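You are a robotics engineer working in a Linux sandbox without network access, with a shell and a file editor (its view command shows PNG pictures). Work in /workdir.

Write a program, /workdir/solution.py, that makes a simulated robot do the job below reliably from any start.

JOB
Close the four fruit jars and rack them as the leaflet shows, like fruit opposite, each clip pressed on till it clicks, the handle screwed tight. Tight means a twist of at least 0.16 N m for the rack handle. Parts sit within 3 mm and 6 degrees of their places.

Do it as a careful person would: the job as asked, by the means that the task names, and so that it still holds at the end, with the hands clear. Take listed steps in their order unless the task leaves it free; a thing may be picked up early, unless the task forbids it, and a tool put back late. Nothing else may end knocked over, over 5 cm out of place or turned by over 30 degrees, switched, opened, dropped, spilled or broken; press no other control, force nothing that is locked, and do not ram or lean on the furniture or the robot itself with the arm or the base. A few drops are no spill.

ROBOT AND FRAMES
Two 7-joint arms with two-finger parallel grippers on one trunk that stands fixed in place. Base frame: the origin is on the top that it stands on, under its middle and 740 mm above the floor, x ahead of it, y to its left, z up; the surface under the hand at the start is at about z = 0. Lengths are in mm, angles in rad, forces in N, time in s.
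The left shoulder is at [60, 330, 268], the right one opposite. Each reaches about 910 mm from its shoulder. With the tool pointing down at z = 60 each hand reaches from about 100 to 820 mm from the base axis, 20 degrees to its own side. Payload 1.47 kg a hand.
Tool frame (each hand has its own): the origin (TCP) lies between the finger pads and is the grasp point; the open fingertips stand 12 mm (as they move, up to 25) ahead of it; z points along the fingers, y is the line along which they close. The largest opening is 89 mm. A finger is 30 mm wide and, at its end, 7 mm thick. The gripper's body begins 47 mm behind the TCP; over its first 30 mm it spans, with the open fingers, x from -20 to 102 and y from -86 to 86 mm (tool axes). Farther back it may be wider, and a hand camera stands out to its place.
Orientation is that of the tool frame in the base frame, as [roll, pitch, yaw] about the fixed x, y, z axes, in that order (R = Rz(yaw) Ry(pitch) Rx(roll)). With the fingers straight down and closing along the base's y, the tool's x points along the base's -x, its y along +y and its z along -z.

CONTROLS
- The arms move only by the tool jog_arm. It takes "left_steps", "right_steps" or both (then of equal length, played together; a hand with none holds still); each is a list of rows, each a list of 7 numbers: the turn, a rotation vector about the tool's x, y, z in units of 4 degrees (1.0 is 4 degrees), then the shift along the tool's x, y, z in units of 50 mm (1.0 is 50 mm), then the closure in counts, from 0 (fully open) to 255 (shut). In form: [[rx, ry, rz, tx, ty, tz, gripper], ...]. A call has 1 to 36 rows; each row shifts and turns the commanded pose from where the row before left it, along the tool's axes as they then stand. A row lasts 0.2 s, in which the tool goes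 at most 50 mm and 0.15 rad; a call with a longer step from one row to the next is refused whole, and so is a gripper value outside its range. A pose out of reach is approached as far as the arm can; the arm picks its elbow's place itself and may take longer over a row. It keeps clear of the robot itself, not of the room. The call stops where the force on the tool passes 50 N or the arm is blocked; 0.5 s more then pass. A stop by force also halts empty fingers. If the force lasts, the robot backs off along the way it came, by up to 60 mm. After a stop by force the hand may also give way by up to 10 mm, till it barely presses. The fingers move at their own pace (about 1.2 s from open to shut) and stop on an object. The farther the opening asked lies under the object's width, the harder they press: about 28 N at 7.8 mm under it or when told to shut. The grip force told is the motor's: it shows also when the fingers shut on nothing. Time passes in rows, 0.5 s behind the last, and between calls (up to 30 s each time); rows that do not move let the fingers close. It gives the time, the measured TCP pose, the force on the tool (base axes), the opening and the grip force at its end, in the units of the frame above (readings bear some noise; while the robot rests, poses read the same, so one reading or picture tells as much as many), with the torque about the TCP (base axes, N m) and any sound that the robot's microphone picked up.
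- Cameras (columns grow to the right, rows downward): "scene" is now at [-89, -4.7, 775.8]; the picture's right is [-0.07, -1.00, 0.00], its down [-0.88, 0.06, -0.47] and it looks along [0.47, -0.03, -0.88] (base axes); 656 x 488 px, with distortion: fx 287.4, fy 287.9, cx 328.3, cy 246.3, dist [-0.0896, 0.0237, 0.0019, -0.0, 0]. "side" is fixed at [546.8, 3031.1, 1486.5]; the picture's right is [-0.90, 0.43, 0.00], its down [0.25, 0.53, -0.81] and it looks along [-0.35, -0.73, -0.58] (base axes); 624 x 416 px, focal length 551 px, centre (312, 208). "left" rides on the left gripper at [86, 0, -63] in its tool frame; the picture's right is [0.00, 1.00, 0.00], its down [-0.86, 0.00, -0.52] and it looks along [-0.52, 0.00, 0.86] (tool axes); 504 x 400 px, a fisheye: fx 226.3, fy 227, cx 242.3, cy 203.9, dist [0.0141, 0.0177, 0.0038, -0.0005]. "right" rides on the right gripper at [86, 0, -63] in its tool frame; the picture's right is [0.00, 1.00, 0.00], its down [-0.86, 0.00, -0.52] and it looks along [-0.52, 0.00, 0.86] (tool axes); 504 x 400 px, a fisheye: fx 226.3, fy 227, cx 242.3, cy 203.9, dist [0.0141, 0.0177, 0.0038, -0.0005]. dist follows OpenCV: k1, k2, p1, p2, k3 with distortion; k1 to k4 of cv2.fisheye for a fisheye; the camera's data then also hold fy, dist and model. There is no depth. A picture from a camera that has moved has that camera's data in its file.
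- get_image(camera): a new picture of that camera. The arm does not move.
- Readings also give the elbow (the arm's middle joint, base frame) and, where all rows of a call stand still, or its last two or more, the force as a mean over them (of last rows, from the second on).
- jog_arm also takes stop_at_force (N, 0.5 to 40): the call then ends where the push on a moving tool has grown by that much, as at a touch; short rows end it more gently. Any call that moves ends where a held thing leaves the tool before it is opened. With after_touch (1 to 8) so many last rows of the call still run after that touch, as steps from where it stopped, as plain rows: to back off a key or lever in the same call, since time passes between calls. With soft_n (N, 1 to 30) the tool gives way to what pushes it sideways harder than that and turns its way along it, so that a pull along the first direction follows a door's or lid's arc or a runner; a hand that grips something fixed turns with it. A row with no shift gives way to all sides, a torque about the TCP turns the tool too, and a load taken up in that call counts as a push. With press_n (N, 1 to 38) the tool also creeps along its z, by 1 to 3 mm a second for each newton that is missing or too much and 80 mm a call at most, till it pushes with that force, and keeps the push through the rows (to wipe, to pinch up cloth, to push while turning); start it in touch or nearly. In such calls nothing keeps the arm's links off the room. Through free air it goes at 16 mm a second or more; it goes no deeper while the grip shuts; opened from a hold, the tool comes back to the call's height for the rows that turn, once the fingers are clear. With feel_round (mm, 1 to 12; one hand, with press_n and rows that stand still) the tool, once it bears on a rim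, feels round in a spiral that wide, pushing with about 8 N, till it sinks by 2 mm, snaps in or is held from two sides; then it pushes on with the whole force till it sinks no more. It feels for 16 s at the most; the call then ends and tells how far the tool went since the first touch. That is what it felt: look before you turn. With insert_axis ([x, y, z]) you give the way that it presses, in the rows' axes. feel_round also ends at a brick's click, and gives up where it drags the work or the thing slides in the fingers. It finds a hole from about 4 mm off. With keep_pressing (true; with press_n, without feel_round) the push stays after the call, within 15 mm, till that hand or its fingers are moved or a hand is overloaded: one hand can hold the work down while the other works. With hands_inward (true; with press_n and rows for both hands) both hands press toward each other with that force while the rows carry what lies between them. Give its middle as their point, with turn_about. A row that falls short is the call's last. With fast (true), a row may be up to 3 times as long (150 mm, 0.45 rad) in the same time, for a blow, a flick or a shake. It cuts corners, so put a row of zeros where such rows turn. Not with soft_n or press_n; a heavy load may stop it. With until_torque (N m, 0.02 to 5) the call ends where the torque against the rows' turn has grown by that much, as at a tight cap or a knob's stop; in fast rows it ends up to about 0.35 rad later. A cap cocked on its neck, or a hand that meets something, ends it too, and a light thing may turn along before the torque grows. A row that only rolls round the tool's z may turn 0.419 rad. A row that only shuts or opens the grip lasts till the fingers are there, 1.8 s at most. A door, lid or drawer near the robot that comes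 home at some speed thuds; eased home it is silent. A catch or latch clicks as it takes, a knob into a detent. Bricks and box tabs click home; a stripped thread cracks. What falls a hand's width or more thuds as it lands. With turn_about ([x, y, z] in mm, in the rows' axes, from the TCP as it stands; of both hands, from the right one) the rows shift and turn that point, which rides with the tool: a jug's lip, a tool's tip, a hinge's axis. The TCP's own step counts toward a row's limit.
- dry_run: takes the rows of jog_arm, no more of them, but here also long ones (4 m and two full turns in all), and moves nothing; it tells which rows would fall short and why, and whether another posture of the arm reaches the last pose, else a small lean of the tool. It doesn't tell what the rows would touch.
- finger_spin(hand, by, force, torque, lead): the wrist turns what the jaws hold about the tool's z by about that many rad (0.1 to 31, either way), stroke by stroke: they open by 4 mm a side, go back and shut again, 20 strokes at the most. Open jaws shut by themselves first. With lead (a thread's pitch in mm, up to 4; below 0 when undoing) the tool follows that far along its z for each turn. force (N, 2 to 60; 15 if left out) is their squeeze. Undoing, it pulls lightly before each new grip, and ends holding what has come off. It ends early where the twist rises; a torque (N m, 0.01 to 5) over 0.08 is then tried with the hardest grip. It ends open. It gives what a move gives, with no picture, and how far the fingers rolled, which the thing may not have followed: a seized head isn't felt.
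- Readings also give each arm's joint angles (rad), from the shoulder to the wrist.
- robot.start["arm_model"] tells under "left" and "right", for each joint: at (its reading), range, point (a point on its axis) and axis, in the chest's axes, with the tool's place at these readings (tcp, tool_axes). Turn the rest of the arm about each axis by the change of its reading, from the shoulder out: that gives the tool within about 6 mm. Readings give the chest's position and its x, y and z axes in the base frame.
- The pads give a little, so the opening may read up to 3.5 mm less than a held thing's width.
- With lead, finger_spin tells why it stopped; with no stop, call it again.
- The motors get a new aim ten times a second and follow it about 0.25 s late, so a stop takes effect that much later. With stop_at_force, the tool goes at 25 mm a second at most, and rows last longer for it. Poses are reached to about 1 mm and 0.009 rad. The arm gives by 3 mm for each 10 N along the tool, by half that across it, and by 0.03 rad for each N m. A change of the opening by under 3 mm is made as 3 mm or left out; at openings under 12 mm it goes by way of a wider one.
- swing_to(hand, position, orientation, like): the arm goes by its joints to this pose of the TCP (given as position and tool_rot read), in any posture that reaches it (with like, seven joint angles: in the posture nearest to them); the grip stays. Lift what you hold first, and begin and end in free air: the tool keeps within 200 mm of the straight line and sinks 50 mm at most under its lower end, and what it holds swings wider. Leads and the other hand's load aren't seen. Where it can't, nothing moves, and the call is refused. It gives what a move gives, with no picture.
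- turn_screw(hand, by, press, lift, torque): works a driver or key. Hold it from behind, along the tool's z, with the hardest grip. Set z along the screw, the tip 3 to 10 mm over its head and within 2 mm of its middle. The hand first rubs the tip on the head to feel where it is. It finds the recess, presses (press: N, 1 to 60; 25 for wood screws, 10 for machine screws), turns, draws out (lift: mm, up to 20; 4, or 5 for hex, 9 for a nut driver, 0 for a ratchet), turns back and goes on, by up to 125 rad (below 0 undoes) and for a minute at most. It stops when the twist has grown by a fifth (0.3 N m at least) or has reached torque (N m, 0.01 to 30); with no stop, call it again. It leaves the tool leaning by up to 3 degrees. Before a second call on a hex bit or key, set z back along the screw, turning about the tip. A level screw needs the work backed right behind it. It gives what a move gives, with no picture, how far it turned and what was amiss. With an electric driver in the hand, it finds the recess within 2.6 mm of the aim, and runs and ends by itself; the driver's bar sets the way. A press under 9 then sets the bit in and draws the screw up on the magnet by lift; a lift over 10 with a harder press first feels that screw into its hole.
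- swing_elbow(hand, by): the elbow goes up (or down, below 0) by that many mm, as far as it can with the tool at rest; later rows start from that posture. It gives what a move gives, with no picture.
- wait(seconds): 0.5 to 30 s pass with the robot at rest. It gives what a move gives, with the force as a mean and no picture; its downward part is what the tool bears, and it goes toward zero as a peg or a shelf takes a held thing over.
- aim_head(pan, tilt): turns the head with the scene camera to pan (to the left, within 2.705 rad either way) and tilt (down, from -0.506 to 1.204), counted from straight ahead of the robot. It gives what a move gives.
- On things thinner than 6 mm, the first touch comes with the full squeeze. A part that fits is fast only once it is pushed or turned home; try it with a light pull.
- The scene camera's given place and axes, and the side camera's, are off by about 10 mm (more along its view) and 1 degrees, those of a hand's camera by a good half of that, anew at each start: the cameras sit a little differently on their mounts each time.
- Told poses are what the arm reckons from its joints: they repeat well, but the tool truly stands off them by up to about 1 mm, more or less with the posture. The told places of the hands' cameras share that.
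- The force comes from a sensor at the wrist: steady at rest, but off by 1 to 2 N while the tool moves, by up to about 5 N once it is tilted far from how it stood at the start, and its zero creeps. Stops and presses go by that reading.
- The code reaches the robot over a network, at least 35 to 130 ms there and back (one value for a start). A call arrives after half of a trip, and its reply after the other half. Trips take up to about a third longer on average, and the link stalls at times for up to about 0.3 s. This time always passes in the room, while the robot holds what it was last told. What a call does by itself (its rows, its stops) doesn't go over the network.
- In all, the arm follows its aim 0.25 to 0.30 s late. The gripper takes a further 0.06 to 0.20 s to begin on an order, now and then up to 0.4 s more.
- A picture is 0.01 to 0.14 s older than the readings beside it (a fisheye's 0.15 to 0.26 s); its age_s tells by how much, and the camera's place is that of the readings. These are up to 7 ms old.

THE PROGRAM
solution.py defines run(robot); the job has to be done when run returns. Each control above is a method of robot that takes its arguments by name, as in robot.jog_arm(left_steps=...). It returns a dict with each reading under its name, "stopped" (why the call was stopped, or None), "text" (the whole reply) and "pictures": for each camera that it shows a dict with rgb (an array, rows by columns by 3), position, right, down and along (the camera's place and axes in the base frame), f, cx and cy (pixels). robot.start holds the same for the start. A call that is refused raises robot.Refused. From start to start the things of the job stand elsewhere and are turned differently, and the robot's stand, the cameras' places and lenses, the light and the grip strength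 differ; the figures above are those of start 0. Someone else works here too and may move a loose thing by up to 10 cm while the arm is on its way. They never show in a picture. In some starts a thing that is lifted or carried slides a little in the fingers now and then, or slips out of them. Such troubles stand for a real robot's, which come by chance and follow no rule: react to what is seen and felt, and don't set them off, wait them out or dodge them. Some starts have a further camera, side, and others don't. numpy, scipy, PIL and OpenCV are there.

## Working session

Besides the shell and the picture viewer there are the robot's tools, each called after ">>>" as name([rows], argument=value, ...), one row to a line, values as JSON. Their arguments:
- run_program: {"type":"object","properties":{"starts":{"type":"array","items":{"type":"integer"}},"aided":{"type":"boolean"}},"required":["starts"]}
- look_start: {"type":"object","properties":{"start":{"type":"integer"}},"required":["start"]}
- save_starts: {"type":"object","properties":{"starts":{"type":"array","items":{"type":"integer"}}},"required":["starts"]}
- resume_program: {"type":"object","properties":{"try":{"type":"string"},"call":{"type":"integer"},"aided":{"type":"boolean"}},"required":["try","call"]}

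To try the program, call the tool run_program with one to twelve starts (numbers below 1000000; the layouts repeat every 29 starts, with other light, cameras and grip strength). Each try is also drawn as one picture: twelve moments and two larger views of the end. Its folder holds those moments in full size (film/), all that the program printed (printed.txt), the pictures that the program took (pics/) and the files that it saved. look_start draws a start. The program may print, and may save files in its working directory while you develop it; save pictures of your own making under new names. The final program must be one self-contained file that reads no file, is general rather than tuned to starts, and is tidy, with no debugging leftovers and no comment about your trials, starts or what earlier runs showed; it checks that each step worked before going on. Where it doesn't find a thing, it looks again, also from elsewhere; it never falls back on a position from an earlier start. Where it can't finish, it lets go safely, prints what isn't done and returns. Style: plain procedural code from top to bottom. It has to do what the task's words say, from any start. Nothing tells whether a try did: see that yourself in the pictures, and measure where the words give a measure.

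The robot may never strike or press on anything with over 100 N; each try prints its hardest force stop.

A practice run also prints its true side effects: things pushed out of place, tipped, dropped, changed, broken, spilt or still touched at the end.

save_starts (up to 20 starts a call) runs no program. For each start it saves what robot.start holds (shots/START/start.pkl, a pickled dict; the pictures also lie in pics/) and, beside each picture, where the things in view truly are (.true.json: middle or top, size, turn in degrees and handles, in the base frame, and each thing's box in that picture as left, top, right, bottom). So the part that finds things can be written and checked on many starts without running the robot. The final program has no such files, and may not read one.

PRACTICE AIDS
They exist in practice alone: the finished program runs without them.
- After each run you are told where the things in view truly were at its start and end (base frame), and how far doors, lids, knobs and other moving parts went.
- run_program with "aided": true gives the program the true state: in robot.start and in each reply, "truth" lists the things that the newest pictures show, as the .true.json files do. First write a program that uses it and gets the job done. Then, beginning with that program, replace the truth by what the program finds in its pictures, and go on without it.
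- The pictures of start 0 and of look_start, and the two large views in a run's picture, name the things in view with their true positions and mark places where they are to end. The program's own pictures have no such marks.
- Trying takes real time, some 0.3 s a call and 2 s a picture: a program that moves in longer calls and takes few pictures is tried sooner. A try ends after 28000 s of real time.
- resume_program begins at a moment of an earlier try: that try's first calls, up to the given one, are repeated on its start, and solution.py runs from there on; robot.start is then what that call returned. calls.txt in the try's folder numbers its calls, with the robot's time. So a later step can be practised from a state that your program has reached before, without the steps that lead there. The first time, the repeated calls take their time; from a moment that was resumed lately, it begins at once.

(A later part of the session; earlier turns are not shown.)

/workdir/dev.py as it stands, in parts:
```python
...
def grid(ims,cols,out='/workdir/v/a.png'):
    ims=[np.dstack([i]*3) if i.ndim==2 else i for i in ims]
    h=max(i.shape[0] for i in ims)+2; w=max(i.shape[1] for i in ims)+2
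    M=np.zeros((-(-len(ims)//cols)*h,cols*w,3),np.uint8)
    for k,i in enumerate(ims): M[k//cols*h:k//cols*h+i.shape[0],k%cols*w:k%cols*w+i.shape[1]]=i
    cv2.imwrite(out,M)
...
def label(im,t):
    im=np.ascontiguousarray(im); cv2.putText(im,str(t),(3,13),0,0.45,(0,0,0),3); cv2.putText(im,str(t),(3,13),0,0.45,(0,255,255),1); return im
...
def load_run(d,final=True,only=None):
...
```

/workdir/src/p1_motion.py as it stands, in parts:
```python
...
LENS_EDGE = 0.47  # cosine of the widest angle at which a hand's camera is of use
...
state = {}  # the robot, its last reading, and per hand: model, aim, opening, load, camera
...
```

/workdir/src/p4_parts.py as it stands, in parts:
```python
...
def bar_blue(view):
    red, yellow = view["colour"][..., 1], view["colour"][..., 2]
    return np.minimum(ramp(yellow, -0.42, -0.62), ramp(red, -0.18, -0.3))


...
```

```bash
cd /workdir && cat src/p6_carry.py
```

```text
# ---------------------------------------------------------------- grips

def frame_of(part):
    """A part's own frame: the middle of its underside and its axes, as if it stood upright."""
    if part["kind"] == "handle":
        y = unit(np.cross(-part["stem"], heading(part["yaw"])))
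        return part["at"] + HANDLE_LENGTH * part["stem"], np.array([np.cross(y, -part["stem"]), y, -part["stem"]]).T
    rot = turn(UP, part.get("yaw", 0))
    if part.get("standing", True):
        return part["at"], rot
    if part["kind"] == "clip":
        return part["at"] - CLIP_LEG * rot[:, 1] + 8 * UP, rot @ turn((1, 0, 0), -90)
    return part["at"] - 57 * rot[:, 0] + 26 * UP, rot @ turn((0, 1, 0), 87)


def part_at(kind, at, rot):
    """The part whose own frame is (at, rot), set down on the bench."""
    part = {"kind": kind, "at": at_height(at, 0), "yaw": bearing(rot[:, 0]), "standing": rot[2, 2] > 0.7}
    if kind == "handle":
        part.update(at=at + HANDLE_LENGTH * rot[:, 2], stem=-rot[:, 2])
    elif kind == "clip" and not part["standing"]:
        part.update(at=at_height(at + CLIP_LEG * rot[:, 2], 0), yaw=bearing(rot[:, 2]) - 90)
    elif not part["standing"]:
        part.update(at=at_height(at + 57 * rot[:, 2], 0), yaw=bearing(rot[:, 2]))
    return part


def balls_of(kind):
    """A part as balls (x, y, z, radius) in its own frame."""
    if kind == "handle":
        return np.array([(x, 0, HANDLE_LENGTH, 11) for x in range(-24, 25, 12)]
                        + [(0, 0, z, 13 if z < 15 else 7) for z in range(9, 126, 9)])
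    if kind == "clip":
        return np.array([(x, 0, 27, 9) for x in range(-28, 29, 8)] + [(0, 0, 36, 10)]
                        + [(x, 0, z, 9) for x in (-29, 29) for z in (7, 17)])
    rings = {"ring": [(25.5, 1.5, 20, 5)], "lid": [(22, 7, 12, 9), (9, 7, 4, 10)]}.get(
        kind, [(20, 8, 10, 9), (0, 30, 1, 29), (22, 59, 12, 10), (0, 52, 1, 22)])
    return np.concatenate([np.c_[circle(radius, z, count), np.full(count, size)] for radius, z, count, size in rings])


def pinches(tip, closing, approach, size, opening, cost, floor=1.2, **more):
    """The two ways of shutting the fingers on something of that size, their tips' middle at tip or above the floor."""
    options = []
    for y in (closing, -closing):
        r = np.array([np.cross(y, approach), y, approach]).T
        lowest = tip[2] - 15 * abs(r[2, 0]) - (opening / 2 + 7) * abs(r[2, 1])
        p = tip - approach * (tip_reach(size) + max(0, floor - lowest) / -approach[2])
        options.append({"p": p, "r": r, "back": -HOVER * approach, "size": size, "opening": opening, "cost": cost,
                        "rests": False, "final": True, **more})
    return options


def round_grips(part):
    """Jars are taken by the flange, lids by the rim, and rings by their wall."""
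    options, at = [], part["at"]
    if not part.get("standing", True):
        mouth, across = heading(part["yaw"]), heading(part["yaw"] + 90)
        for tilt in (30, 22, 10, 0, -25):
            approach = turn(across, tilt) @ -UP
            options += pinches(at - 30 * mouth + 27.5 * UP + 11 * approach, across, approach, 52, 72, (30 - tilt) / 20)
        return options
    for yaw in range(0, 360 if part["kind"] == "ring" else 180, 15):
        across = heading(yaw)
        if part["kind"] == "ring":
            options += pinches(at + 23.2 * across, across, -UP, 10.4, 22, 0, 0, rests=True)
            continue
        for tilt in (0, -15, 15, -30, 30, -42, 42):
            approach = turn(across, tilt) @ -UP
            if part["kind"] == "lid":
                tip = at + 2 * UP + 9 * unit(approach * (1, 1, 0)) + 15 * abs(np.sin(np.radians(tilt))) * UP
            else:
                tip = at + 57 * UP + 22 * approach
            for opening in (76, 67):
                options += pinches(tip, across, approach, 56.8, opening, abs(tilt) / 15 + (76 - opening) / 12)
    return options


def clip_grips(clip):
    """A standing clip is pressed on by its hump, from above; the other grips serve to stand it up or shift it."""
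    options, at = [], clip["at"]
    along, legs = heading(clip["yaw"]), heading(clip["yaw"] - 90)
    if clip["standing"]:
        options += pinches(at + 29.3 * UP, along, -UP, 14.8, 28, 0, rests=True)
        for tilt in range(-45, 46, 15):
            options += pinches(at + 30 * UP, along, turn(along, tilt) @ -UP, 14.8, 26, 1, 30, final=False)
            options += pinches(at + 24 * UP, legs, turn(legs, tilt) @ -UP, 16, 28, 1, final=False)
        return options
    for tilt in (30, 22, 40, 15, 0, -15, -30, -40):
        cos, sin = np.cos(np.radians(tilt)), np.sin(np.radians(tilt))
        approach, height = sin * legs - cos * UP, (1.2 + 15 * abs(sin)) * UP
        for opening in (78, 72):
            cost = abs(tilt - 30) / 25 + (78 - opening) / 6
            options += pinches(at + (27 - 15 * cos) * legs + height, along, approach, 64.4, opening, cost)
        if -15 <= tilt <= 22:
            back = 2 + 15 * cos + 16 * max(-sin, 0) / cos
            options += pinches(at - back * legs + height, along, approach, 14.8, 26, 3.5)
        options += pinches(at - 6.5 * legs + height, legs, sin * along - cos * UP, 13.5, 26, 2 + abs(tilt) / 30,
                           final=False)
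    return options


def handle_grips(handle):
    """A standing handle is taken by its bar from above, a lying one by its stem."""
    at, rot = frame_of(handle)
    if handle["standing"]:
        return pinches(handle["at"] - 20.4 * UP, rot[:, 1], -UP, 18.4, 44, 0)
    options, stem = [], rot[:, 2]
    for roll in (0, -15, 15, -30, 30, -45, 45):
        closing = turn(stem, roll) @ unit(np.cross(UP, stem))
        for pitch in (30, 15, 0, -20, -40):
            approach = turn(closing, pitch) @ np.cross(closing, stem)
            for length in (90, 70, 50, 35):
                for depth in (7, 3):
                    cost = abs(roll) / 25 + (30 - pitch) / 30 + (90 - length) / 30 + (7 - depth) / 5
                    grips = pinches(at + length * stem + depth * approach, closing, approach, 10, 22, cost)
                    options += [o for o in grips if (o["p"] - at - length * stem) @ approach > -23.5]
    return options


def grips_of(part):
    return {"clip": clip_grips, "handle": handle_grips}.get(part["kind"], round_grips)(part)


def as_load(part, option, p, r):
    """How a part sits in a tool that has shut on it at the pose (p, r)."""
    at, rot = frame_of(part)
    load = {"kind": part["kind"], "size": option["size"], "opening": option["opening"],
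            "level": part["kind"] in JARS and part.get("standing", True)}
    return seated(load, (at - p) @ r, r.T @ rot)


def seated(load, at, rot):
    balls = balls_of(load["kind"])
    return {**load, "at": at, "rot": rot, "balls": np.c_[at + balls[:, :3] @ rot.T, balls[:, 3]]}


# ---------------------------------------------------------------- places

def all_round(at, rot, cost=0.0, step=30):
    """A place (at, rot, cost) for a part, turned every way about the upright."""
    return [(at, turn(UP, yaw) @ rot, cost) for yaw in range(0, 360, step)]


def free_spots(part, upright):
    """Places on the bare bench within easy reach, for a part as it lies or stood upright."""
    grid = bench_grid((140, 560), (-520, 380), 20, 15).reshape(-1, 3)
    room = 55 + gap_to_room(grid[:, None], np.array([55.0]), [part])
    reach = {side: np.linalg.norm(grid[:, :2] - (60, side * 330), axis=1) for side in (-1, 1)}
    cost = ((95 - room) / 10 + np.linalg.norm(grid - world["rack"]["at"], axis=1) / 250
            + sum(weight * (np.maximum(0, reach[side] - 540) + np.maximum(0, 280 - reach[side])) / 60
                  for side, weight in ((-1, 1.0), (1, 0.3))))
    spots = []
    for i in np.argsort(cost):
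        if room[i] > 45 and on_bench(grid[i], 50) and all(apart(grid[i], spot) > 70 for spot, _ in spots):
            spots.append((grid[i], cost[i]))
    at, rot = (0 * UP, np.eye(3)) if upright else frame_of(part)
    if part["kind"] == "handle" and not upright and not part["standing"]:
        rot = Rotation.align_vectors([unit(rot[:, 2] * (1, 1, 0))], [rot[:, 2]])[0].as_matrix() @ rot
    middle = balls_of(part["kind"])[:, :3].mean(0) * (0, 0, 1)
    height = 0 if upright or part.get("standing", True) else {"handle": 10, "clip": 8}.get(part["kind"], 26)
    return [(at_height(spot - turned @ middle, height), turned, cost)
            for spot, cost in spots[:6] for _, turned, _ in all_round(at, rot)]


def rack_places(kind, socket):
    """The places for a part on the stack in a socket, or for the handle on the stud."""
    rack = world["rack"]
    at = at_height(rack["at"] if kind == "handle" else sockets()[socket], RESTS[kind])
    return all_round(at, turn(UP, rack["yaw"] + 90), step=180 if kind == "clip" else 20)


def put_options(load, places, skip=()):
    """The tool poses that hold the load a little above each of the places, where it has room."""
    options = []
    for number, (at, rot, cost) in enumerate(places):
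        r = rot @ load["rot"].T
        options.append({"p": at - r @ load["at"] + 8 * UP, "r": r, "back": (HOVER - 8) * UP, "cost": cost,
                        "opening": load["opening"], "place": number})
    if not options:
        return []
    p, r = (np.array([option[key] for option in options]) for key in "pr")
    room = gap_to_room(*place_balls(load["balls"], p, r), [world["rack"], *skip])
    return [option for option, gap in zip(options, room) if gap > 8]


def style_of(load):
    """What matters about a grip when the part may be put down turned any way."""
    return (load["opening"], *np.round(load["at"] / 4), *np.round(load["rot"][:, 2] * 10))


def plan_hand(hand, part, grips, places, skip):
    """The grips, best first, with which this hand can take a part and put it at one of the places."""
    puts, good = {}, []
    for _ in range(5):
        ranked = rank_poses(hand, grips, skip, part.get("margin", 1.0))
        for option in ranked:
            style = style_of(option["load"])
            if style not in puts and not (good and sum(map(bool, puts.values())) >= 3):
                puts[style] = rank_poses(hand, put_options(option["load"], places, [part]), [part], most=24)
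            if puts.get(style):
                onward = min(put["cost"] / 2 + 0.5 * max(0, abs(put["q"][4] - option["q"][4]) - 1.5) ** 2
                             * (1 + 4 * option["load"]["level"]) for put in puts[style])
                good.append({**option, "cost": option["cost"] + onward})
        if not ranked or any(option["cost"] < 7 for option in good):
            break
        grips = [option for option in grips if style_of(option["load"]) not in puts]
        puts = {}
    return sorted(good, key=lambda option: option["cost"])


def plan_pick(part, places, final, ignore=()):
    """The hand, and its grips best first, that can take a part and put it at one of the places."""
    grips = [option for option in grips_of(part) if option["final"] or not final]
    for option in grips:
        option["load"] = as_load(part, option, option["p"], option["r"])
        option["cost"] += sum(3 * (abs(option["r"][:, 1] @ r[:, 1]) > 0.9) + 2 * (angle_between(option["r"], r) < 25)
                              for p, r in world["failed grips"] if np.linalg.norm(option["p"] - p) < 15)
    skip = [part, *ignore]
    if part["kind"] == "ring":
        skip += parts_of("board") + parts_of("rack") * in_rack(part)
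    plans = []
    for hand in sorted(HANDS, key=lambda hand: hand != state["working"]):
        if not state[hand]["mount"].any() or (plans and plans[0][2] < 4):
            continue
        good = plan_hand(hand, part, grips, places, skip)
        if good:
            plans.append((hand, good, good[0]["cost"] + (hand != state["working"])))
    return min(plans, key=lambda plan: plan[2])[:2] if plans else None


def plan_move(part, places):
    """The hand, the grips and the goal for a part's next move; None if there is none.

    A standing part goes straight to its places. One that lies is first stood up on a free spot,
    and one that is hard to get at, or has fallen onto something, is first shifted as it is.
    """
    if part["at"][2] < 4 or part["kind"] in ("ring", "handle"):
        goal = places if part.get("standing", True) else free_spots(part, True)
        plan = plan_pick(part, goal, True)
        if plan:
            return *plan, goal
    goal = free_spots(part, False)
    plan = plan_pick(part, goal, False)
    return plan and (*plan, goal)


# ---------------------------------------------------------------- picking up and setting down

def see_again(view, part):
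    """The part as a close view shows it, near where it was thought to be; None if it isn't there."""
    kind = part["kind"]
    if kind == "clip":
        seen = fit_clip([view], (*part["at"][:2], part["yaw"]), part["standing"], 9, part["at"][2])
        return seen if seen["score"] > 0.24 else None
    if kind in JARS and not part.get("standing", True):
        seen = fit_fallen_jar([view], (*part["at"][:2], part["yaw"]), 9, 20)
        return {**seen, "kind": kind} if seen["score"] > 0.4 else None
    if kind != "handle":
        seen = fit_round([view], kind, part["at"], 12, 6 * (kind == "ring"))
        return seen if seen["score"] > 0.25 else None
    bar = blue_blob(view, part["at"], 50)
    if bar is None or apart(bar[0], part["at"]) > 12:
        return None
    if not part["standing"]:
        return part if apart(bar[0], part["at"]) < 4 else None
    foot = fit_round([view], "foot", at_height(bar[0], 0), 4.6)
    yaw = part["yaw"] + (bar[1] - part["yaw"] + 90) % 180 - 90
    return {**part, "at": at_height((foot["at"] if foot["score"] > 0.4 else bar[0]), HANDLE_LENGTH), "yaw": yaw}


def check_grip(hand):
    load, width = state[hand]["load"], reading(hand, "grip_width")
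    if width < 3:
        lose_load(hand)
    if abs(width - load["size"]) > 3.5:
        raise Trouble(f"the {load['kind']} sits askew in the fingers")


def aim_at(hand, part, grips):
    """Hover over a part for the first of the grips that can be reached, and fit that grip to a last look."""
    take_turn(hand)
    grip(hand, OPEN if part["kind"] == "handle" else grips[0]["opening"])
    option = hover_at(hand, grips, f"the {part['kind']}")
    world["failed grips"].append((option["p"], option["r"]))
    seen = see_again(take_view(hand), part)
    if seen is None:
        forget(part)
        miss(part["kind"], part["at"], "isn't where it was")
    old_at, old_rot = frame_of(part)
    part.update(seen)
    at, rot = frame_of(part)
    p, r = at + rot @ old_rot.T @ (option["p"] - old_at), rot @ old_rot.T @ option["r"]
    if hand_gap(p[None], r[None], option["opening"], option["skip"])[0] < part.get("margin", 1.0) - 3:
        raise Trouble(f"the {part['kind']} has moved")
    if state[hand]["opening"] != option["opening"]:
        grip(hand, option["opening"])
    return {**option, "p": p, "r": r}


def pick(hand, part, grips):
    """Take a part and lift it."""
    part["tries"] = part.get("tries", 0) + 1
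    option = aim_at(hand, part, grips)
    p, r = option["p"], option["r"]
    state["retreat"] = p + option["back"]
    glide(hand, p + option["back"], r)
    if settle(hand, p - 7 * r[:, 2], r) and feel(hand, (12 if option["rests"] else 7) * r[:, 2], 3):
        shift(hand, -0.4 * r[:, 2])
    if (pose(hand)[0] - p) @ r[:, 2] < (-5 if option["rests"] else -3):
        raise Trouble(f"the fingers landed on the {part['kind']}")
    forget(part)
    if abs(grip(hand, 0) - option["size"]) > 3.5:
        grip(hand, option["opening"])
        miss(part["kind"], part["at"], "isn't between the fingers")
    state[hand]["load"] = as_load(part, option, *((p, r) if option["rests"] else pose(hand)))
    shift(hand, option["back"], step=12.0)
    state["retreat"] = None
    check_grip(hand)
    world["failed grips"].pop()


def carry_to(hand, places, what, extra_cost=lambda q: 0):
    """Bring the load over the best of the places, and return that place's number."""
    ranked = rank_poses(hand, put_options(state[hand]["load"], places))
    option = hover_at(hand, sorted(ranked, key=lambda option: option["cost"] + extra_cost(option["q"])), what)
    check_grip(hand)
    return option["place"]


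def touch_down(hand, at, rot, clear):
    """Lower the load from clear above a place until it rests; returns how far above the place that is."""
    load = state[hand]["load"]
    r = rot @ load["rot"].T
    p = at - r @ load["at"]
    glide(hand, at_height(state[hand]["aim"][0], max(state[hand]["aim"][0][2], p[2] + clear)))
    glide(hand, at_height(p, state[hand]["aim"][0][2]), r)
    state["retreat"] = p + HOVER * UP
    rests = not settle(hand, p + clear * UP, r, load["at"]) or feel(hand, -(clear + 5) * UP, 2.5)
    check_grip(hand)
    if not rests:
        raise Trouble(f"the {load['kind']} finds nothing to rest on")
    return pose(hand)[0][2] - p[2]


def take_up_slide(hand, at, rot, high):
    """Feel on the ledge beside its place how far the load has slid down in the fingers, and allow for that."""
    load, r = state[hand]["load"], state[hand]["aim"][1]
    ledge = LEDGES[load["kind"]]
    slid = touch_down(hand, at + 7 * r[:, 1], rot, high + ledge + 4) - ledge
    if slid > 18:
        raise Trouble(f"something is in the {load['kind']}'s way")
    if slid > 3.5:
        state[hand]["load"] = seated(load, load["at"] - slid * UP @ r, load["rot"])
    return slid > 3.5


def seat_load(hand, at, rot, spacing):
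    """Lower the load into its place; where it lands high, try round about, so far apart."""
    kind = state[hand]["load"]["kind"]
    ledge = LEDGES[kind]
    for hop, aside in enumerate([0 * UP, *circle(spacing, 0, 6), *circle(1.85 * spacing, 0, 12)]):
        high = touch_down(hand, at + aside, rot, ledge + (5 if hop else 16))
        if high > (ledge + 3.5 if hop else 2.2) and take_up_slide(hand, at, rot, high):
            high = touch_down(hand, at + aside, rot, ledge + 5)
        if high <= 2.2:
            return
    raise Trouble(f"the {kind} won't go down into its place")


def let_go(hand, opening):
    """Open the fingers, draw them back along their own line, and rise."""
    state[hand]["load"] = state["retreat"] = None
    grip(hand, opening)
    z = state[hand]["aim"][1][:, 2]
    shift(hand, -WITHDRAW * z, step=12.0)
    shift(hand, (HOVER + WITHDRAW * z[2]) * UP)


def set_down(hand, places):
    """Put the load on the bench at one of the places; it is a known part again."""
    load = state[hand]["load"]
    at, rot, _ = places[carry_to(hand, places, "a free spot")]
    touch_down(hand, at, rot, 24)
    p, r = pose(hand)
    part = part_at(load["kind"], at_height(p + r @ load["at"], at[2]), r @ load["rot"])
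    world["parts"].append(part)
    if part["kind"] == "handle":
        state[hand]["load"] = None
        grip(hand, load["size"] + 5)
    let_go(hand, load["opening"] + 14 * (part["kind"] == "handle"))


def make_room(part):
    """Shift a loose neighbour that keeps the hands from a part; failing that, make do with less room."""
    spots = free_spots(part, False)
    loose = [known for known in world["parts"] if known is not part and known["kind"] not in ("rack", "board")]
    for neighbour in sorted(loose, key=lambda known: apart(known["at"], part["at"]))[:3]:
        if plan_pick(part, spots, False, [neighbour]):
            goal = free_spots(neighbour, False)
            plan = plan_pick(neighbour, goal, False)
            if plan:
                pick(plan[0], neighbour, plan[1])
                set_down(plan[0], goal)
                return
    part["margin"] = max(part.get("margin", 1.0) - 2.5, -6.5)
    raise Trouble(f"no hand can take the {part['kind']}")


def loose_parts(kind):
    """The loose parts of a kind, in the order to try them; they are looked for if none is known."""
    for thorough in (False, True):
        if not parts_of(kind):
            search_for(kind, thorough)
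    if not parts_of(kind):
        raise Trouble(f"no {kind} is to be seen")
    return sorted(parts_of(kind), key=lambda part: (part.get("tries", 0), not part.get("standing"), -part["at"][1]))


def fetch(kind, socket):
    """Pick up a part so that it can be put in its place in the rack; returns the hand that holds it."""
    for _ in range(6):
        parts, places = loose_parts(kind), rack_places(kind, socket)
        for part in parts:
            plan = plan_move(part, places)
            if plan:
                hand, grips, goal = plan
                pick(hand, part, grips)
                if goal is places:
                    return hand
                set_down(hand, goal)
                break
        else:
            make_room(parts[0])
    raise Trouble(f"the {kind} can't be brought to its place")
```

```bash
cd /workdir && cat t27.py && echo ---- && cat d1.py && echo ---- && cat t28.py && echo ---- && cat log.py
```

```text
# kinematic dry run of the planner on the true layouts
exec(open('dev.py').read())
class R: Refused=KeyError
def command(name,**a):
    if name=='swing_to':
        h=a['hand']; rd=state['reading']=dict(state['reading']); rd[h+'_joint angles']=a['like']; rd[h+'_position']=a['position']; rd[h+'_tool_rot']=a['orientation']; state['swings']+=1
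    return {**state['reading'],'stopped':None}
def grip(hand,w): state['reading']={**state['reading'],hand+'_grip_width':w}; state[hand]['opening']=w; return w
def check_grip(hand): pass
def tag(h,o): return f"{h[0]}{np.degrees(np.arccos(min(1,-o['r'][2,2]))):.0f}{'F'*int(abs(joints(h)[4])>2.2)}"
def pick(hand,part,grips):
    take_turn(hand); grip(hand,grips[0]['opening']); o=hover_at(hand,grips,'pick'); forget(part); grip(hand,o['size']); state[hand]['load']=as_load(part,o,o['p'],o['r']); out.append(tag(hand,o))
def set_down(hand,places):
    load=state[hand]['load']; at,rot,_=places[carry_to(hand,places,'spot')]; world['parts'].append(part_at(load['kind'],at,rot)); state[hand]['load']=None; out.append('>'+tag(hand,dict(r=pose(hand)[1])))
def search_for(k,t): pass
DBG=os.environ.get("DBG")
if DBG: exec(open(DBG).read())
for s in map(int,sys.argv[1:]):
    t0=time.time(); st=start_of(s); r=R(); r.start=st; state.clear(); world.clear(); begin(r); state['swings']=0; world['heights'][:]=0; clear_clutter([]); T=truth(s); out=[]
    for h in HANDS: state[h]['mount']=np.full(6,1e-6)
    K={v:k for k,v in NAMES.items()}
    for t in T:
        k=K.get(t['name']); c=np.array(t['centre'])
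        if k=='rack': world['rack'].update(at=at_height(c,0),yaw=(t['yaw']+45)%90-45)
        elif k=='clip': up=t['tilt']<45; world['parts'].append(dict(kind=k,at=at_height(c,0)+(0 if up else 7.5)*heading(t['yaw']+90),yaw=t['yaw'],standing=up))
        elif k: world['parts'].append(dict(kind=k,at=at_height(c,16*(k=='ring')))); ry=t['yaw'] if k=='ring' else locals().get('ry')
    world['parts'].append(dict(kind='board',at=at_height(np.mean([p['at'] for p in parts_of('ring')],0),0),yaw=ry+90))
    take_turn('left'); take_turn('right'); n=len(parts_of('clip'))
    for layer,kinds in enumerate(LAYERS+(('handle',),)):
        out.append('|')
        for socket,kind in enumerate(kinds):
            if kind=='handle' or kind=='clip' and socket>=n:
                p=part_at(kind,np.array([2000.,0,0]),np.eye(3)); world['parts'].append(part_at(kind,*free_spots(p,True)[0][:2]))
            try:
                h=fetch(kind,socket); carry_to(h,rack_places(kind,socket),'rack'); out.append('='+tag(h,dict(r=pose(h)[1]))+' ')
            except Trouble as e: out.append(f'[!{kind}{socket} {e}] ')
            state[state['working']]['load']=None
            if kind!='handle': world['rack']['stacks'][socket].append(kind)
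    print(s,brief(world['rack']['at'][:2]),''.join(out),f"{time.time()-t0:.0f}s",flush=True)
----
np.set_printoptions(precision=2,suppress=True,linewidth=200)
_pp=plan_pick; cnt=[0]
def plan_pick(part,places,final,ignore=()):
    o=_pp(part,places,final,ignore)
    if not o and final and part['kind']=='clip' and on_bench(part['at'],50) and part['at'][1]>-100: 
        cnt[0]+=1
        if cnt[0]==2:
            print(brief(part),[brief(p['at'][:2]) for p in world['parts'] if p['kind'] in('clip','rack')])
            for x in [x for x in grips_of(part) if x['final']][:12]:
                ld=as_load(part,x,x['p'],x['r']); po=put_options(ld,places,[part]); p,r=(np.array([o[k] for o in po]) for k in 'pr')
                print(round(x['cost'],1),np.degrees(np.arccos(-x['r'][2,2])).round(),x['r'][2,0].round(1),hand_gap(x['p'][None],x['r'][None],x['opening'],[part]).round(),[len(rank_poses(h,[x],[part])) for h in HANDS],len(po),(hand_gap(p,r,x['opening'],[part])>1).sum(),[len(rank_poses(h,po,[part],most=24)) for h in HANDS])
    return o
----
exec(open('dev.py').read())
class R: Refused=KeyError
for s,px in ((6,[(1217-656,773-488),(1200-656,770-488),(1170-656,900-488)]),(17,[(196,504-488),(290,494-488)])):
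    r=R(); r.start=st=start_of(s); state.clear(); world.clear(); begin(r); c=st['pictures']['side']; b=world['bench']
    for u,v in px:
        d=np.array(c['along'])+(u-c['cx'])/c['f']*np.array(c['right'])+(v-c['cy'])/c['f']*np.array(c['down']); o=np.array(c['position'])
        print(s,b['edge'],[(o+d*((b['edge']+25-off-o@b['side'])/(d@b['side']))).round().tolist() for off in (0,60)])
----


# ================= dev only
import pickle as _pk, time as _tm, inspect as _in, os as _os, copy as _cp
_LOG=[]; _CALLS=[]; _CK=[]
def _tag(): return '/'.join([f.function for f in _in.stack()[2:14] if f.function not in('w','run','<module>','persist','assemble','_run_code','run_path','_run_module_code','_run_module_as_main')][::-1])
_mk=make_view
def make_view(hand,picture):
    v=_mk(hand,picture); v['n']=len(_LOG)
    _LOG.append(dict(hand=hand,picture=picture,reading={k:x for k,x in state['reading'].items() if k not in('pictures','text','truth')},mount=state[hand]['mount'].copy(),
        tag=_tag(),truth=state.get('truth'),load=_cp.deepcopy(state[hand]['load']),parts=_cp.deepcopy(world.get('parts')),call=len(_CALLS)))
    return v
_cmd=command
def command(name,**a):
    r=_cmd(name,**a)
    if 'truth' in r: state['truth']=r['truth']
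    h=state['working']
    _CALLS.append(dict(name=name,tag=_tag(),hand=h,reading={k:x for k,x in r.items() if k not in('pictures','text','truth')},truth=r.get('truth'),load=_cp.deepcopy(state[h]['load']) if h else None))
    if r.get('heard') or (r.get('stopped') and 'changed by as much' not in r['stopped']): print('   !',r.get('time'),_CALLS[-1]['tag'],r.get('heard'),(r.get('stopped') or '')[:110],file=_OUT)
    return r
def _b(x): return str(x).replace("'",'').replace('kind: ','').replace('at: ','').replace(',','').replace('score: ','s').replace('standing: ','')
def _r(x):
    if isinstance(x,dict): return {k:_r(v) for k,v in x.items() if k in('kind','at','yaw','standing','score','cost','gap','opening','size')}
    if isinstance(x,np.ndarray): return np.round(x,1).tolist()
    if isinstance(x,(float,np.floating)): return round(float(x),2)
    if isinstance(x,(list,tuple)): return [_r(v) for v in x[:3]]
    return x
def _wrap(name,text):
    f=globals()[name]
    def w(*a,**k):
        t=_tm.process_time()
        try: out=f(*a,**k)
        except (Trouble,Missing) as e: print(f"{state['reading']['time']:.0f}",name,'TROUBLE',e,file=_OUT); raise
        print(f"{state['reading']['time']:.0f} v{len(_LOG)}",name,_b(text(a,out)),f'[{_tm.process_time()-t:.1f}s]',file=_OUT,flush=True); return out
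    globals()[name]=w
_OUT=open('trace.txt','w')
_wrap('see_again',lambda a,o:(_r(a[1]),'->',_r(o)))
_wrap('plan_pick',lambda a,o:(a[0]['kind'],a[2],o and (o[0],_r(o[1][0]),'tilt',round(np.degrees(np.arccos(-o[1][0]['r'][2,2]))))))
_wrap('see_rack',lambda a,o:(o,_r(world['rack'])))
_wrap('touch_down',lambda a,o:(_r(a[1]),'high',_r(o)))
_wrap('fit_board',lambda a,o:_r(o))
_wrap('check_seat',lambda a,o:'')
_wrap('search_near',lambda a,o:(_r(a[1]),[_r(p) for p in parts_of(a[0])]))
_wrap('make_room',lambda a,o:_r(a[0]))
_wrap('spin',lambda a,o:(_r(a[1]),o,'Mz',reading(a[0],'moment')[2],'z',_r(pose(a[0])[0][2]),'F',reading(a[0],'force')))
_wrap('pick',lambda a,o:(_r(state[a[0]]['load']),reading(a[0],'grip_width')))
_wrap('calibrate',lambda a,o:(a[0],len(o),np.round(state[a[0]]['mount'],3).tolist(),_r(world['rack'])))
_wrap('take_stock',lambda a,o:[_r(p) for p in world['parts']])
_wrap('note_clips',lambda a,o:[_r(p) for p in parts_of('clip')])
_wrap('press_home',lambda a,o:(max(c['reading'][a[0]+'_force'][2] for c in _CALLS[-3:]),_r(pose(a[0])[0])))
_wrap('screw_down',lambda a,o:(_r(o),reading(a[0],'moment')))
_ps=persist
def persist(step,*a):
    _CK.append(_pk.dumps(dict(time=state['reading']['time'],step=(step.__name__,a),state={k:({j:y for j,y in x.items() if j!='rays'} if k in HANDS else x) for k,x in state.items() if k not in('robot','reading','truth')},world={k:x for k,x in world.items() if k!='clutter'})))
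    print(f"== ck{len(_CK)-1} {state['reading']['time']}",step.__name__,a,file=_OUT,flush=True)
    def traced(*b):
        try: return step(*b)
        except (Trouble,Missing) as e: print(f"{state['reading']['time']:.0f} RETRY",e,file=_OUT,flush=True); raise
    return _ps(traced,*a)
_run=run
def run(robot):
    t=_tm.time()
    try:
        if robot.start['time']>1:
            d,k=open('/workdir/resume.txt').read().split(); c=_pk.loads(_pk.load(open(f'/workdir/runs/{d}/log.pkl','rb'))['ck'][int(k)])
            state.update(c['state'],robot=robot,reading=robot.start); world.update(c['world']); clear_clutter([]); finish() if 'finish' in globals() else (assemble(),persist(stand_down))
        else: _run(robot)
    finally:
        print('real',round(_tm.time()-t),'cpu',round(_tm.process_time()),file=_OUT,flush=True)
        _pk.dump(dict(start={k:x for k,x in robot.start.items() if k!='pictures'},log=_LOG,calls=_CALLS,ck=_CK,mounts={h:state[h]['mount'] for h in HANDS},arms={h:state[h]['arm'] for h in HANDS},wood={h:state[h].get('wood') for h in HANDS},world=world),open('log.pkl','wb'))
```

```bash
cd /workdir && cat t24.py && python t24.py runs/031_start* 2>&1 | head -30; ls runs | tail -8
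```

```text
exec(open('dev.py').read())
np.set_printoptions(precision=1,suppress=True,linewidth=200)
for d in sys.argv[1:]:
    L=load_ck(d,1); C=L['calls']
    for i,c in enumerate(C):
        if c['tag'].endswith('set_down/touch_down/feel/shift/glide') and c['load']['kind'] in('clip','handle'):
            h=c['hand']; rd=c['reading']; p,r=tool_of(rd,h); b=hand_balls(rd[h+'_grip_width']); cen,rad=place_balls(b,p[None],r[None])
            low=cen[0,:,2]-rad; k=np.argmin(np.where(rad>10,low,99)); ac,ar,_,_=arm_balls(h,np.array(rd[h+'_joint angles'])); al=ac[0,:,2]-ar
            ld=c['load']; print(d[-2:],rd['time'],ld['kind'],'foot z',(p+r@ld['at'])[2].round(1),'tilt',np.degrees(np.arccos(-r[2,2])).round(),'camup',r[2,0].round(1),'ball',b[k],low[k].round(1),'tips',low[rad<=10].min().round(1),'arm',al.argmin(),al.min().round(1),'F',rd[h+'_force'],'M',rd[h+'_moment'])
Traceback (most recent call last):
  File "/workdir/t24.py", line 4, in <module>
    L=load_ck(d,1); C=L['calls']
  File "<string>", line 65, in load_ck
  File "<string>", line 24, in load_log
FileNotFoundError: [Errno 2] No such file or directory: '/workdir/runs/runs/031_start0/log.pkl'
029_start5
030_start5
031_start0
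031_start1
031_start2
031_start3
031_start4
031_start6
```

```bash
cd /workdir && python t24.py 031_start0 031_start1 031_start3 031_start4 031_start6 2>&1 | head -30
```

```text
t0 660.9 clip foot z 0.3 tilt 68.0 camup 0.9 ball [  0.   42.2 -26.3  15. ] 18.1 tips 3.2 arm 17 52.3 F [-1.7, 0.4, 0.7] M [-0.06, -0.12, 0.08]
t0 747.3 clip foot z 8.1 tilt 15.0 camup -0.3 ball [  0.  -17.4 -21.3  15. ] 33.9 tips 1.5 arm 17 172.3 F [-0.8, 0.0, 0.5] M [0.01, -0.14, 0.01]
t0 781.9 clip foot z 9.2 tilt 75.0 camup 1.0 ball [   0.    0. -112.   40.] 20.3 tips 12.0 arm 17 38.0 F [-0.6, -0.2, -0.4] M [-0.02, 0.0, 0.06]
t0 862.1 clip foot z 9.5 tilt 75.0 camup 1.0 ball [   0.    0. -112.   40.] 20.1 tips 12.5 arm 17 37.9 F [-0.4, -1.6, 1.2] M [0.1, -0.07, -0.02]
t0 948.2 handle foot z 10.3 tilt 21.0 camup -0.3 ball [  0.  -15.  -21.5  15. ] 32.0 tips 2.7 arm 17 167.7 F [-0.7, -0.1, 0.3] M [-0.02, -0.05, 0.05]
t0 993.5 clip foot z 2.5 tilt 60.0 camup 0.9 ball [  0.  -42.2 -26.3  15. ] 24.8 tips 5.2 arm 17 81.0 F [-0.9, -0.7, 1.8] M [0.16, -0.21, 0.05]
t0 1079.0 handle foot z -1.7 tilt 75.0 camup -1.0 ball [ 86.   0. -72.  22.] 8.1 tips 74.5 arm 17 101.0 F [-1.3, -0.5, -0.3] M [-0.07, 0.01, 0.09]
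t1 619.7 clip foot z 10.4 tilt 75.0 camup 1.0 ball [   0.    0. -112.   40.] 21.2 tips 13.1 arm 17 38.8 F [0.0, 0.0, 0.8] M [-0.18, -0.01, -0.1]
t1 683.6 clip foot z 1.5 tilt 60.0 camup 0.9 ball [  0.   42.2 -26.4  15. ] 24.0 tips 4.5 arm 17 79.2 F [0.0, 0.3, 1.0] M [0.04, 0.06, -0.1]
t1 774.6 clip foot z -0.2 tilt 68.0 camup 0.9 ball [  0.   42.2 -26.4  15. ] 17.4 tips 2.6 arm 17 51.0 F [0.0, 0.4, 0.7] M [0.01, 0.04, -0.06]
t1 866.1 clip foot z 8.0 tilt 0.0 camup 0.0 ball [  0.   42.2 -26.4  15. ] 33.0 tips 2.0 arm 17 172.3 F [0.4, 0.7, 0.7] M [-0.13, 0.07, -0.01]
t1 905.6 clip foot z 10.7 tilt 75.0 camup 1.0 ball [   0.    0. -112.   40.] 21.2 tips 13.0 arm 17 38.9 F [1.2, 1.4, 3.4] M [0.18, -0.27, 0.1]
t1 981.5 clip foot z 1.0 tilt 60.0 camup 0.9 ball [  0.  -42.2 -26.4  15. ] 23.2 tips 3.6 arm 17 78.4 F [0.2, 0.9, 1.3] M [-0.03, -0.06, 0.1]
t1 1089.0 handle foot z -0.8 tilt 75.0 camup -1.0 ball [ 86.   0. -72.  22.] 8.0 tips 74.7 arm 17 100.5 F [0.1, 0.8, 0.8] M [0.02, -0.04, 0.05]
t6 602.4 clip foot z 8.3 tilt 30.0 camup 0.5 ball [  0.   42.2 -26.3  15. ] 33.8 tips 2.9 arm 17 151.5 F [0.5, 0.6, 1.1] M [-0.01, 0.01, 0.01]
t6 639.4 clip foot z 4.0 tilt 60.0 camup 0.9 ball [  0.   42.4 -26.4  15. ] 27.0 tips 7.3 arm 17 84.1 F [0.4, 1.2, 1.3] M [-0.07, -0.04, 0.14]
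t6 741.2 clip foot z 8.0 tilt 0.0 camup 0.0 ball [  0.  -17.4 -21.3  15. ] 31.8 tips 0.8 arm 17 176.2 F [0.6, 1.0, 0.9] M [-0.13, 0.08, 0.01]
t6 811.6 clip foot z 1.0 tilt 60.0 camup 0.9 ball [  0.   42.2 -26.3  15. ] 23.5 tips 4.1 arm 17 78.5 F [0.6, 1.4, 1.6] M [-0.06, -0.08, 0.14]
```

```bash
cd /workdir && grep -n "handle" runs/031_start*/trace.txt | cut -c1-260 | head -50; sed -n 1,80p dev.py | cut -c1-220
```

```text
runs/031_start0/trace.txt:5:80 v20 take_stock [{rack [414.2 -76.4 0.0] yaw: -2.09} {cherry [228.8 -3.9 0.0] s0.72} {cherry [422.3 327.4 0.0] s0.62} {plum [140.1 -62.6 0.0] s0.81} {plum [145.6 144.5 0.0] s0.73} {lid [279.1 316.1 0.0] s0.85} {lid [243.3 127.8 0.
runs/031_start0/trace.txt:157:912 v94 plan_pick (handle False (right {size: 10 opening: 22 cost: 2.89} tilt 24)) [0.6s]
runs/031_start0/trace.txt:158:919 v95 see_again ({handle [569.0 -477.4 9.6] yaw: 74.62 np.False_ s0.7} -> {handle [569.0 -477.4 9.6] yaw: 74.62 np.False_ s0.7}) [0.0s]
runs/031_start0/trace.txt:159:933 v96 pick ({handle size: 10 opening: 22 [-86.5 -0.7 45.3]} 10.0) [0.4s]
runs/031_start0/trace.txt:173:== ck17 1041.5 add_handle ()
runs/031_start0/trace.txt:174:1042 v101 plan_pick (handle True (right {size: 10 opening: 22 cost: 2.41} tilt 15)) [0.6s]
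runs/031_start0/trace.txt:175:1049 v102 see_again ({handle [370.3 113.5 9.4] yaw: 105.36 np.False_} -> {handle [370.3 113.5 9.4] yaw: 105.36 np.False_}) [0.0s]
runs/031_start0/trace.txt:176:1062 v103 pick ({handle size: 10 opening: 22 [88.0 0.4 43.1]} 10.0) [0.2s]
runs/031_start0/trace.txt:178:1085 v103 plan_pick (handle True (right {size: 18.4 opening: 44 cost: 1.86} tilt 0)) [0.2s]
runs/031_start0/trace.txt:179:1091 v104 see_again ({handle [219.7 -80.3 134.6] yaw: -29.88 np.True_} -> {handle [220.4 -79.7 134.6] yaw: -30.37 np.True_}) [0.0s]
runs/031_start0/trace.txt:180:1102 v105 pick ({handle size: 18.4 opening: 44 [0.8 -0.4 138.3]} 18.4) [0.2s]
runs/031_start0/trace.txt:197:   ! 1270.7 traced/add_handle/screw_down/spin None stopped in row 14 (right hand): the torque grew by the amount asked; the commanded pose is now the measured on
runs/031_start1/trace.txt:5:77 v20 take_stock [{rack [360.6 -37.2 0.0] yaw: 8.17} {cherry [164.0 229.4 0.0] s0.69} {cherry [238.1 122.9 0.0] s0.57} {plum [346.9 242.6 0.0] s0.7} {plum [325.3 129.5 0.0] s0.47} {lid [177.5 345.3 0.0] s0.84} {lid [351.7 323.1 0.0
runs/031_start1/trace.txt:160:== ck17 1025.9 add_handle ()
runs/031_start1/trace.txt:161:1026 v107 plan_pick (handle True (right {size: 10 opening: 22 cost: 5.1} tilt 57)) [0.9s]
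runs/031_start1/trace.txt:162:1036 v108 see_again ({handle [305.7 -446.8 16.4] yaw: 57.16 np.False_ s0.74} -> None) [0.0s]
runs/031_start1/trace.txt:163:1036 pick TROUBLE the handle isn't where it was
runs/031_start1/trace.txt:164:1036 RETRY the handle isn't where it was
runs/031_start1/trace.txt:165:1056 v111 search_near ([305.7 -446.8 16.4] [{handle [306.9 -446.5 14.4] yaw: 54.82 np.False_ s0.86}]) [1.6s]
runs/031_start1/trace.txt:166:1056 v111 plan_pick (handle True (right {size: 10 opening: 22 cost: 6.83} tilt 35)) [1.0s]
runs/031_start1/trace.txt:167:1061 v112 see_again ({handle [306.9 -446.5 14.4] yaw: 54.82 np.False_ s0.86} -> {handle [306.9 -446.5 14.4] yaw: 54.82 np.False_ s0.86}) [0.0s]
runs/031_start1/trace.txt:168:1073 v113 pick ({handle size: 10 opening: 22 [87.0 0.5 44.0]} 9.9) [0.3s]
runs/031_start1/trace.txt:170:1094 v113 plan_pick (handle True (right {size: 18.4 opening: 44 cost: 1.99} tilt 0)) [0.1s]
runs/031_start1/trace.txt:171:1100 v114 see_again ({handle [159.8 -39.3 134.6] yaw: 0.11 np.True_} -> None) [0.0s]
runs/031_start1/trace.txt:172:1100 pick TROUBLE the handle isn't where it was
runs/031_start1/trace.txt:173:1100 RETRY the handle isn't where it was
runs/031_start1/trace.txt:174:1113 v117 search_near ([159.8 -39.3 134.6] [{handle [158.8 -43.6 134.6] yaw: -179.18 np.True_ s1.0}]) [1.3s]
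runs/031_start1/trace.txt:175:1113 v117 plan_pick (handle True (right {size: 18.4 opening: 44 cost: 2.04} tilt 0)) [0.1s]
runs/031_start1/trace.txt:176:1119 v118 see_again ({handle [158.8 -43.6 134.6] yaw: -179.18 np.True_ s1.0} -> None) [0.0s]
runs/031_start1/trace.txt:177:1119 pick TROUBLE the handle isn't where it was
runs/031_start1/trace.txt:178:1119 RETRY the handle isn't where it was
runs/031_start1/trace.txt:179:1134 v121 search_near ([158.8 -43.6 134.6] [{handle [158.9 -43.5 134.6] yaw: -179.44 np.True_ s1.0}]) [1.4s]
runs/031_start1/trace.txt:180:1134 v121 plan_pick (handle True (right {size: 18.4 opening: 44 cost: 2.03} tilt 0)) [0.1s]
runs/031_start1/trace.txt:181:1141 v122 see_again ({handle [158.9 -43.5 134.6] yaw: -179.44 np.True_ s1.0} -> None) [0.0s]
runs/031_start1/trace.txt:182:1141 pick TROUBLE the handle isn't where it was
runs/031_start1/trace.txt:183:1141 RETRY the handle isn't where it was
runs/031_start1/trace.txt:184:1156 v125 search_near ([158.9 -43.5 134.6] [{handle [159.1 -43.6 134.6] yaw: -178.93 np.True_ s1.0}]) [1.4s]
runs/031_start1/trace.txt:185:1156 v125 plan_pick (handle True (right {size: 18.4 opening: 44 cost: 2.03} tilt 0)) [0.1s]
runs/031_start1/trace.txt:186:1162 v126 see_again ({handle [159.1 -43.6 134.6] yaw: -178.93 np.True_ s1.0} -> None) [0.0s]
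runs/031_start1/trace.txt:187:1162 pick TROUBLE the handle isn't where it was
runs/031_start1/trace.txt:188:1162 RETRY the handle isn't where it was
runs/031_start1/trace.txt:189:1178 v129 search_near ([159.1 -43.6 134.6] [{handle [158.8 -43.6 134.6] yaw: -179.26 np.True_ s1.0}]) [1.5s]
runs/031_start1/trace.txt:190:1178 v129 plan_pick (handle True (right {size: 18.4 opening: 44 cost: 2.04} tilt 0)) [0.1s]
runs/031_start1/trace.txt:191:1184 v130 see_again ({handle [158.8 -43.6 134.6] yaw: -179.26 np.True_ s1.0} -> None) [0.0s]
runs/031_start1/trace.txt:192:1184 pick TROUBLE the handle isn't where it was
runs/031_start1/trace.txt:193:1184 RETRY the handle isn't where it was
runs/031_start1/trace.txt:194:1197 v133 search_near ([158.8 -43.6 134.6] [{handle [159.3 -43.6 134.6] yaw: -179.51 np.True_ s1.0}]) [1.4s]
runs/031_start1/trace.txt:195:1197 v133 plan_pick (handle True (right {size: 18.4 opening: 44 cost: 2.03} tilt 0)) [0.1s]
runs/031_start1/trace.txt:196:1203 v134 see_again ({handle [159.3 -43.6 134.6] yaw: -179.51 np.True_ s1.0} -> None) [0.0s]
runs/031_start1/trace.txt:197:1203 pick TROUBLE the handle isn't where it was
# offline harness: exec(open('dev.py').read())
import glob,pickle,json,time,os,sys
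for _f in sorted(glob.glob('/workdir/src/p*.py')): exec(compile(open(_f).read(),_f,'exec'))
def begin_off(st):
    state.clear(); world.clear(); state.update(robot=None,reading=st)
    for h in HANDS:
        state[h]=dict(arm=load_arm(st,h),load=None,opening=88.8,mount=np.zeros(6),rest=joints(h)); state[h]['aim']=pose(h)
def truth(s):
    T={}
    for f in glob.glob(f'/workdir/shots/{s%29}/pics/*.true.json'):
        for t in json.load(open(f))['things']: T[(t['name'],tuple(t['centre']))]=t
    return list(T.values())
def start_of(s): return pickle.load(open(f'/workdir/shots/{s}/start.pkl','rb'))
def grid(ims,cols,out='/workdir/v/a.png'):
    ims=[np.dstack([i]*3) if i.ndim==2 else i for i in ims]
    h=max(i.shape[0] for i in ims)+2; w=max(i.shape[1] for i in ims)+2
    M=np.zeros((-(-len(ims)//cols)*h,cols*w,3),np.uint8)
    for k,i in enumerate(ims): M[k//cols*h:k//cols*h+i.shape[0],k%cols*w:k%cols*w+i.shape[1]]=i
    cv2.imwrite(out,M)
def u8(a,lo=0,hi=1): return np.nan_to_num(np.clip((a-lo)/(hi-lo),0,1)*255).astype(np.uint8)
def label(im,t):
    im=np.ascontiguousarray(im); cv2.putText(im,str(t),(3,13),0,0.45,(0,0,0),3); cv2.putText(im,str(t),(3,13),0,0.45,(0,255,255),1); return im
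def top(a): return np.ascontiguousarray(a[::-1,::-1])
def load_log(d): return pickle.load(open(f'/workdir/runs/{d}/log.pkl','rb'))
def load_run(d,final=True,only=None):
    L=load_log(d); st=L['start']
    if 'arm_model' not in st: st={**st,'arm_model':start_of(0)['arm_model']}
    begin_off(st); V=[]
    for h in HANDS:
        if 'arms' in L: state[h]['arm']=L['arms'][h]
        if L.get('wood',{}).get(h) is not None: state[h]['wood']=L['wood'][h]
    for n,e in enumerate(L['log']):
        if only and not only(n,e): continue
        state['reading']=e['reading']
        for h in HANDS: state[h]['mount']=L['mounts'][h] if final else e['mount']
        v=make_view(e['hand'],e['picture']); v.update(n=n,**{k:e.get(k) for k in('tag','reading','truth','load','parts','call')}); V.append(v)
    world.update(L['world']); return V
def at_view(v):
    state['reading']=v['reading']; state[v['hand']]['load']=v['load']; state['working']=v['hand']
    if v['parts']:
        import copy; world['parts']=copy.deepcopy(v['parts']); world['rack']=world['parts'][0]
NAMES={'cherry':'cherry jar','plum':'yellow plum jar','lid':'glass lid','ring':'rubber ring','clip':'spring clip','rack':'preserving rack'}
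def nearest(T,kind,p): 
    return min((t for t in T if t['name']==NAMES[kind]),key=lambda t:np.linalg.norm(np.array(t['centre'])-p))
def tool_of(rd,h): return np.array(rd[h+'_position']),Rotation.from_euler('xyz',rd[h+'_tool_rot']).as_matrix()
def rgbf(v):
    im=v['rgb'][:,:,::-1].astype(np.float32); im[np.isnan(v['colour'][...,0])]=np.nan; return im
def over(v,curves,cen,half=50,sc=4,gain=1.3,img=None):
    u=np.round(project(v,np.array(cen,float))).astype(int); x0,y0=u-half
    M=np.float32([[sc,0,-x0*sc+sc/2-.5],[0,sc,-y0*sc+sc/2-.5]])
    src=v['rgb'][:,:,::-1].copy() if img is None else np.dstack([img]*3)
    im=cv2.warpAffine(src,M,(int(2*half*sc),int(2*half*sc)),flags=cv2.INTER_CUBIC)
    im=np.clip(im*float(gain),0,255).astype(np.uint8)
    cols=[(0,255,255),(255,255,0),(255,0,255),(0,255,0),(0,0,255),(255,100,0)]
    for k,C in enumerate(curves):
        for q in project(v,np.array(C,float)).reshape(-1,2)@M[:,:2].T+M[:,2]: cv2.circle(im,tuple(np.round(q*4).astype(int)),4,cols[k%6],-1,cv2.LINE_AA,2)
    return im
def brief(x):
    if isinstance(x,dict): return '{'+' '.join(f"{brief(v)}" if k in('kind','at') else f"{k}={brief(v)}" for k,v in x.items() if k not in('balls','rot','r','q','back'))+'}'
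    if isinstance(x,(bool,np.bool_,str)) or x is None: return str(x)
    if isinstance(x,(float,np.floating)): return f'{x:.2f}' if abs(x)<2 else f'{x:.1f}'
    if isinstance(x,(list,tuple,np.ndarray)): return '['+' '.join(brief(v) for v in x)+']'
    return str(x)
def load_ck(d,k):
    L=load_log(d); c=pickle.loads(L['ck'][k]); state.clear(); world.clear(); state.update(c['state']); world.update(c['world'])
    state['reading']=[x['reading'] for x in L['calls'] if x['reading'].get('time')==c['time'] and 'left_position' in x['reading']][-1]; clear_clutter([]); return L
```

```bash
cd /workdir && cat > t29.py <<'E'
exec(open('dev.py').read())
ims=[]
for d in ('031_start0','031_start1','031_start2','031_start3','031_start4','031_start6','029_start5'):
    V=load_run(d,only=lambda n,e:n%3==0 or (d=='031_start1' and n in(107,113,117))); worst=[]
    for v in V:
        red,green,blue=np.log(v['rgb'].astype(np.float32)+6).transpose(2,0,1)
        raw=np.dstack([(red+green+blue)/3,red-green,green-blue])-state[v['hand']]['wood']
        b=bar_blue({'colour':raw})>0.4; m=np.isnan(v['colour'][...,0])&(state[v['hand']]['rays'][...,2]>LENS_EDGE)
        worst.append(((b&m).sum(),v['n'],v,b&m))
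    worst.sort(key=lambda w:-w[0]); print(d,[(w[0],w[1]) for w in worst[:6]])
    for w in worst[:2]:
        im=w[2]['rgb'][...,::-1].copy(); im[w[3]]=(0,0,255); ims.append(label(cv2.resize(im,None,fx=.6,fy=.6),f'{d} {w[1]}'))
grid(ims,5)
E
python t29.py
```

```text
031_start0 [(np.int64(2677), 105), (np.int64(95), 39), (np.int64(93), 78), (np.int64(87), 42), (np.int64(76), 102), (np.int64(71), 21)]
031_start1 [(np.int64(523), 63), (np.int64(245), 141), (np.int64(227), 129), (np.int64(224), 117), (np.int64(192), 113), (np.int64(138), 96)]
031_start2 [(np.int64(196), 174), (np.int64(193), 3), (np.int64(192), 126), (np.int64(187), 102), (np.int64(184), 54), (np.int64(182), 78)]
031_start3 [(np.int64(60), 24), (np.int64(43), 27), (np.int64(27), 0), (np.int64(25), 21), (np.int64(21), 30), (np.int64(18), 42)]
031_start4 [(np.int64(400), 45), (np.int64(81), 30), (np.int64(10), 3), (np.int64(10), 36), (np.int64(8), 27), (np.int64(6), 33)]
031_start6 [(np.int64(265), 12), (np.int64(197), 45), (np.int64(129), 48), (np.int64(99), 93), (np.int64(82), 42), (np.int64(50), 24)]
029_start5 [(np.int64(133), 12), (np.int64(120), 63), (np.int64(93), 84), (np.int64(72), 96), (np.int64(66), 36), (np.int64(64), 69)]
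```

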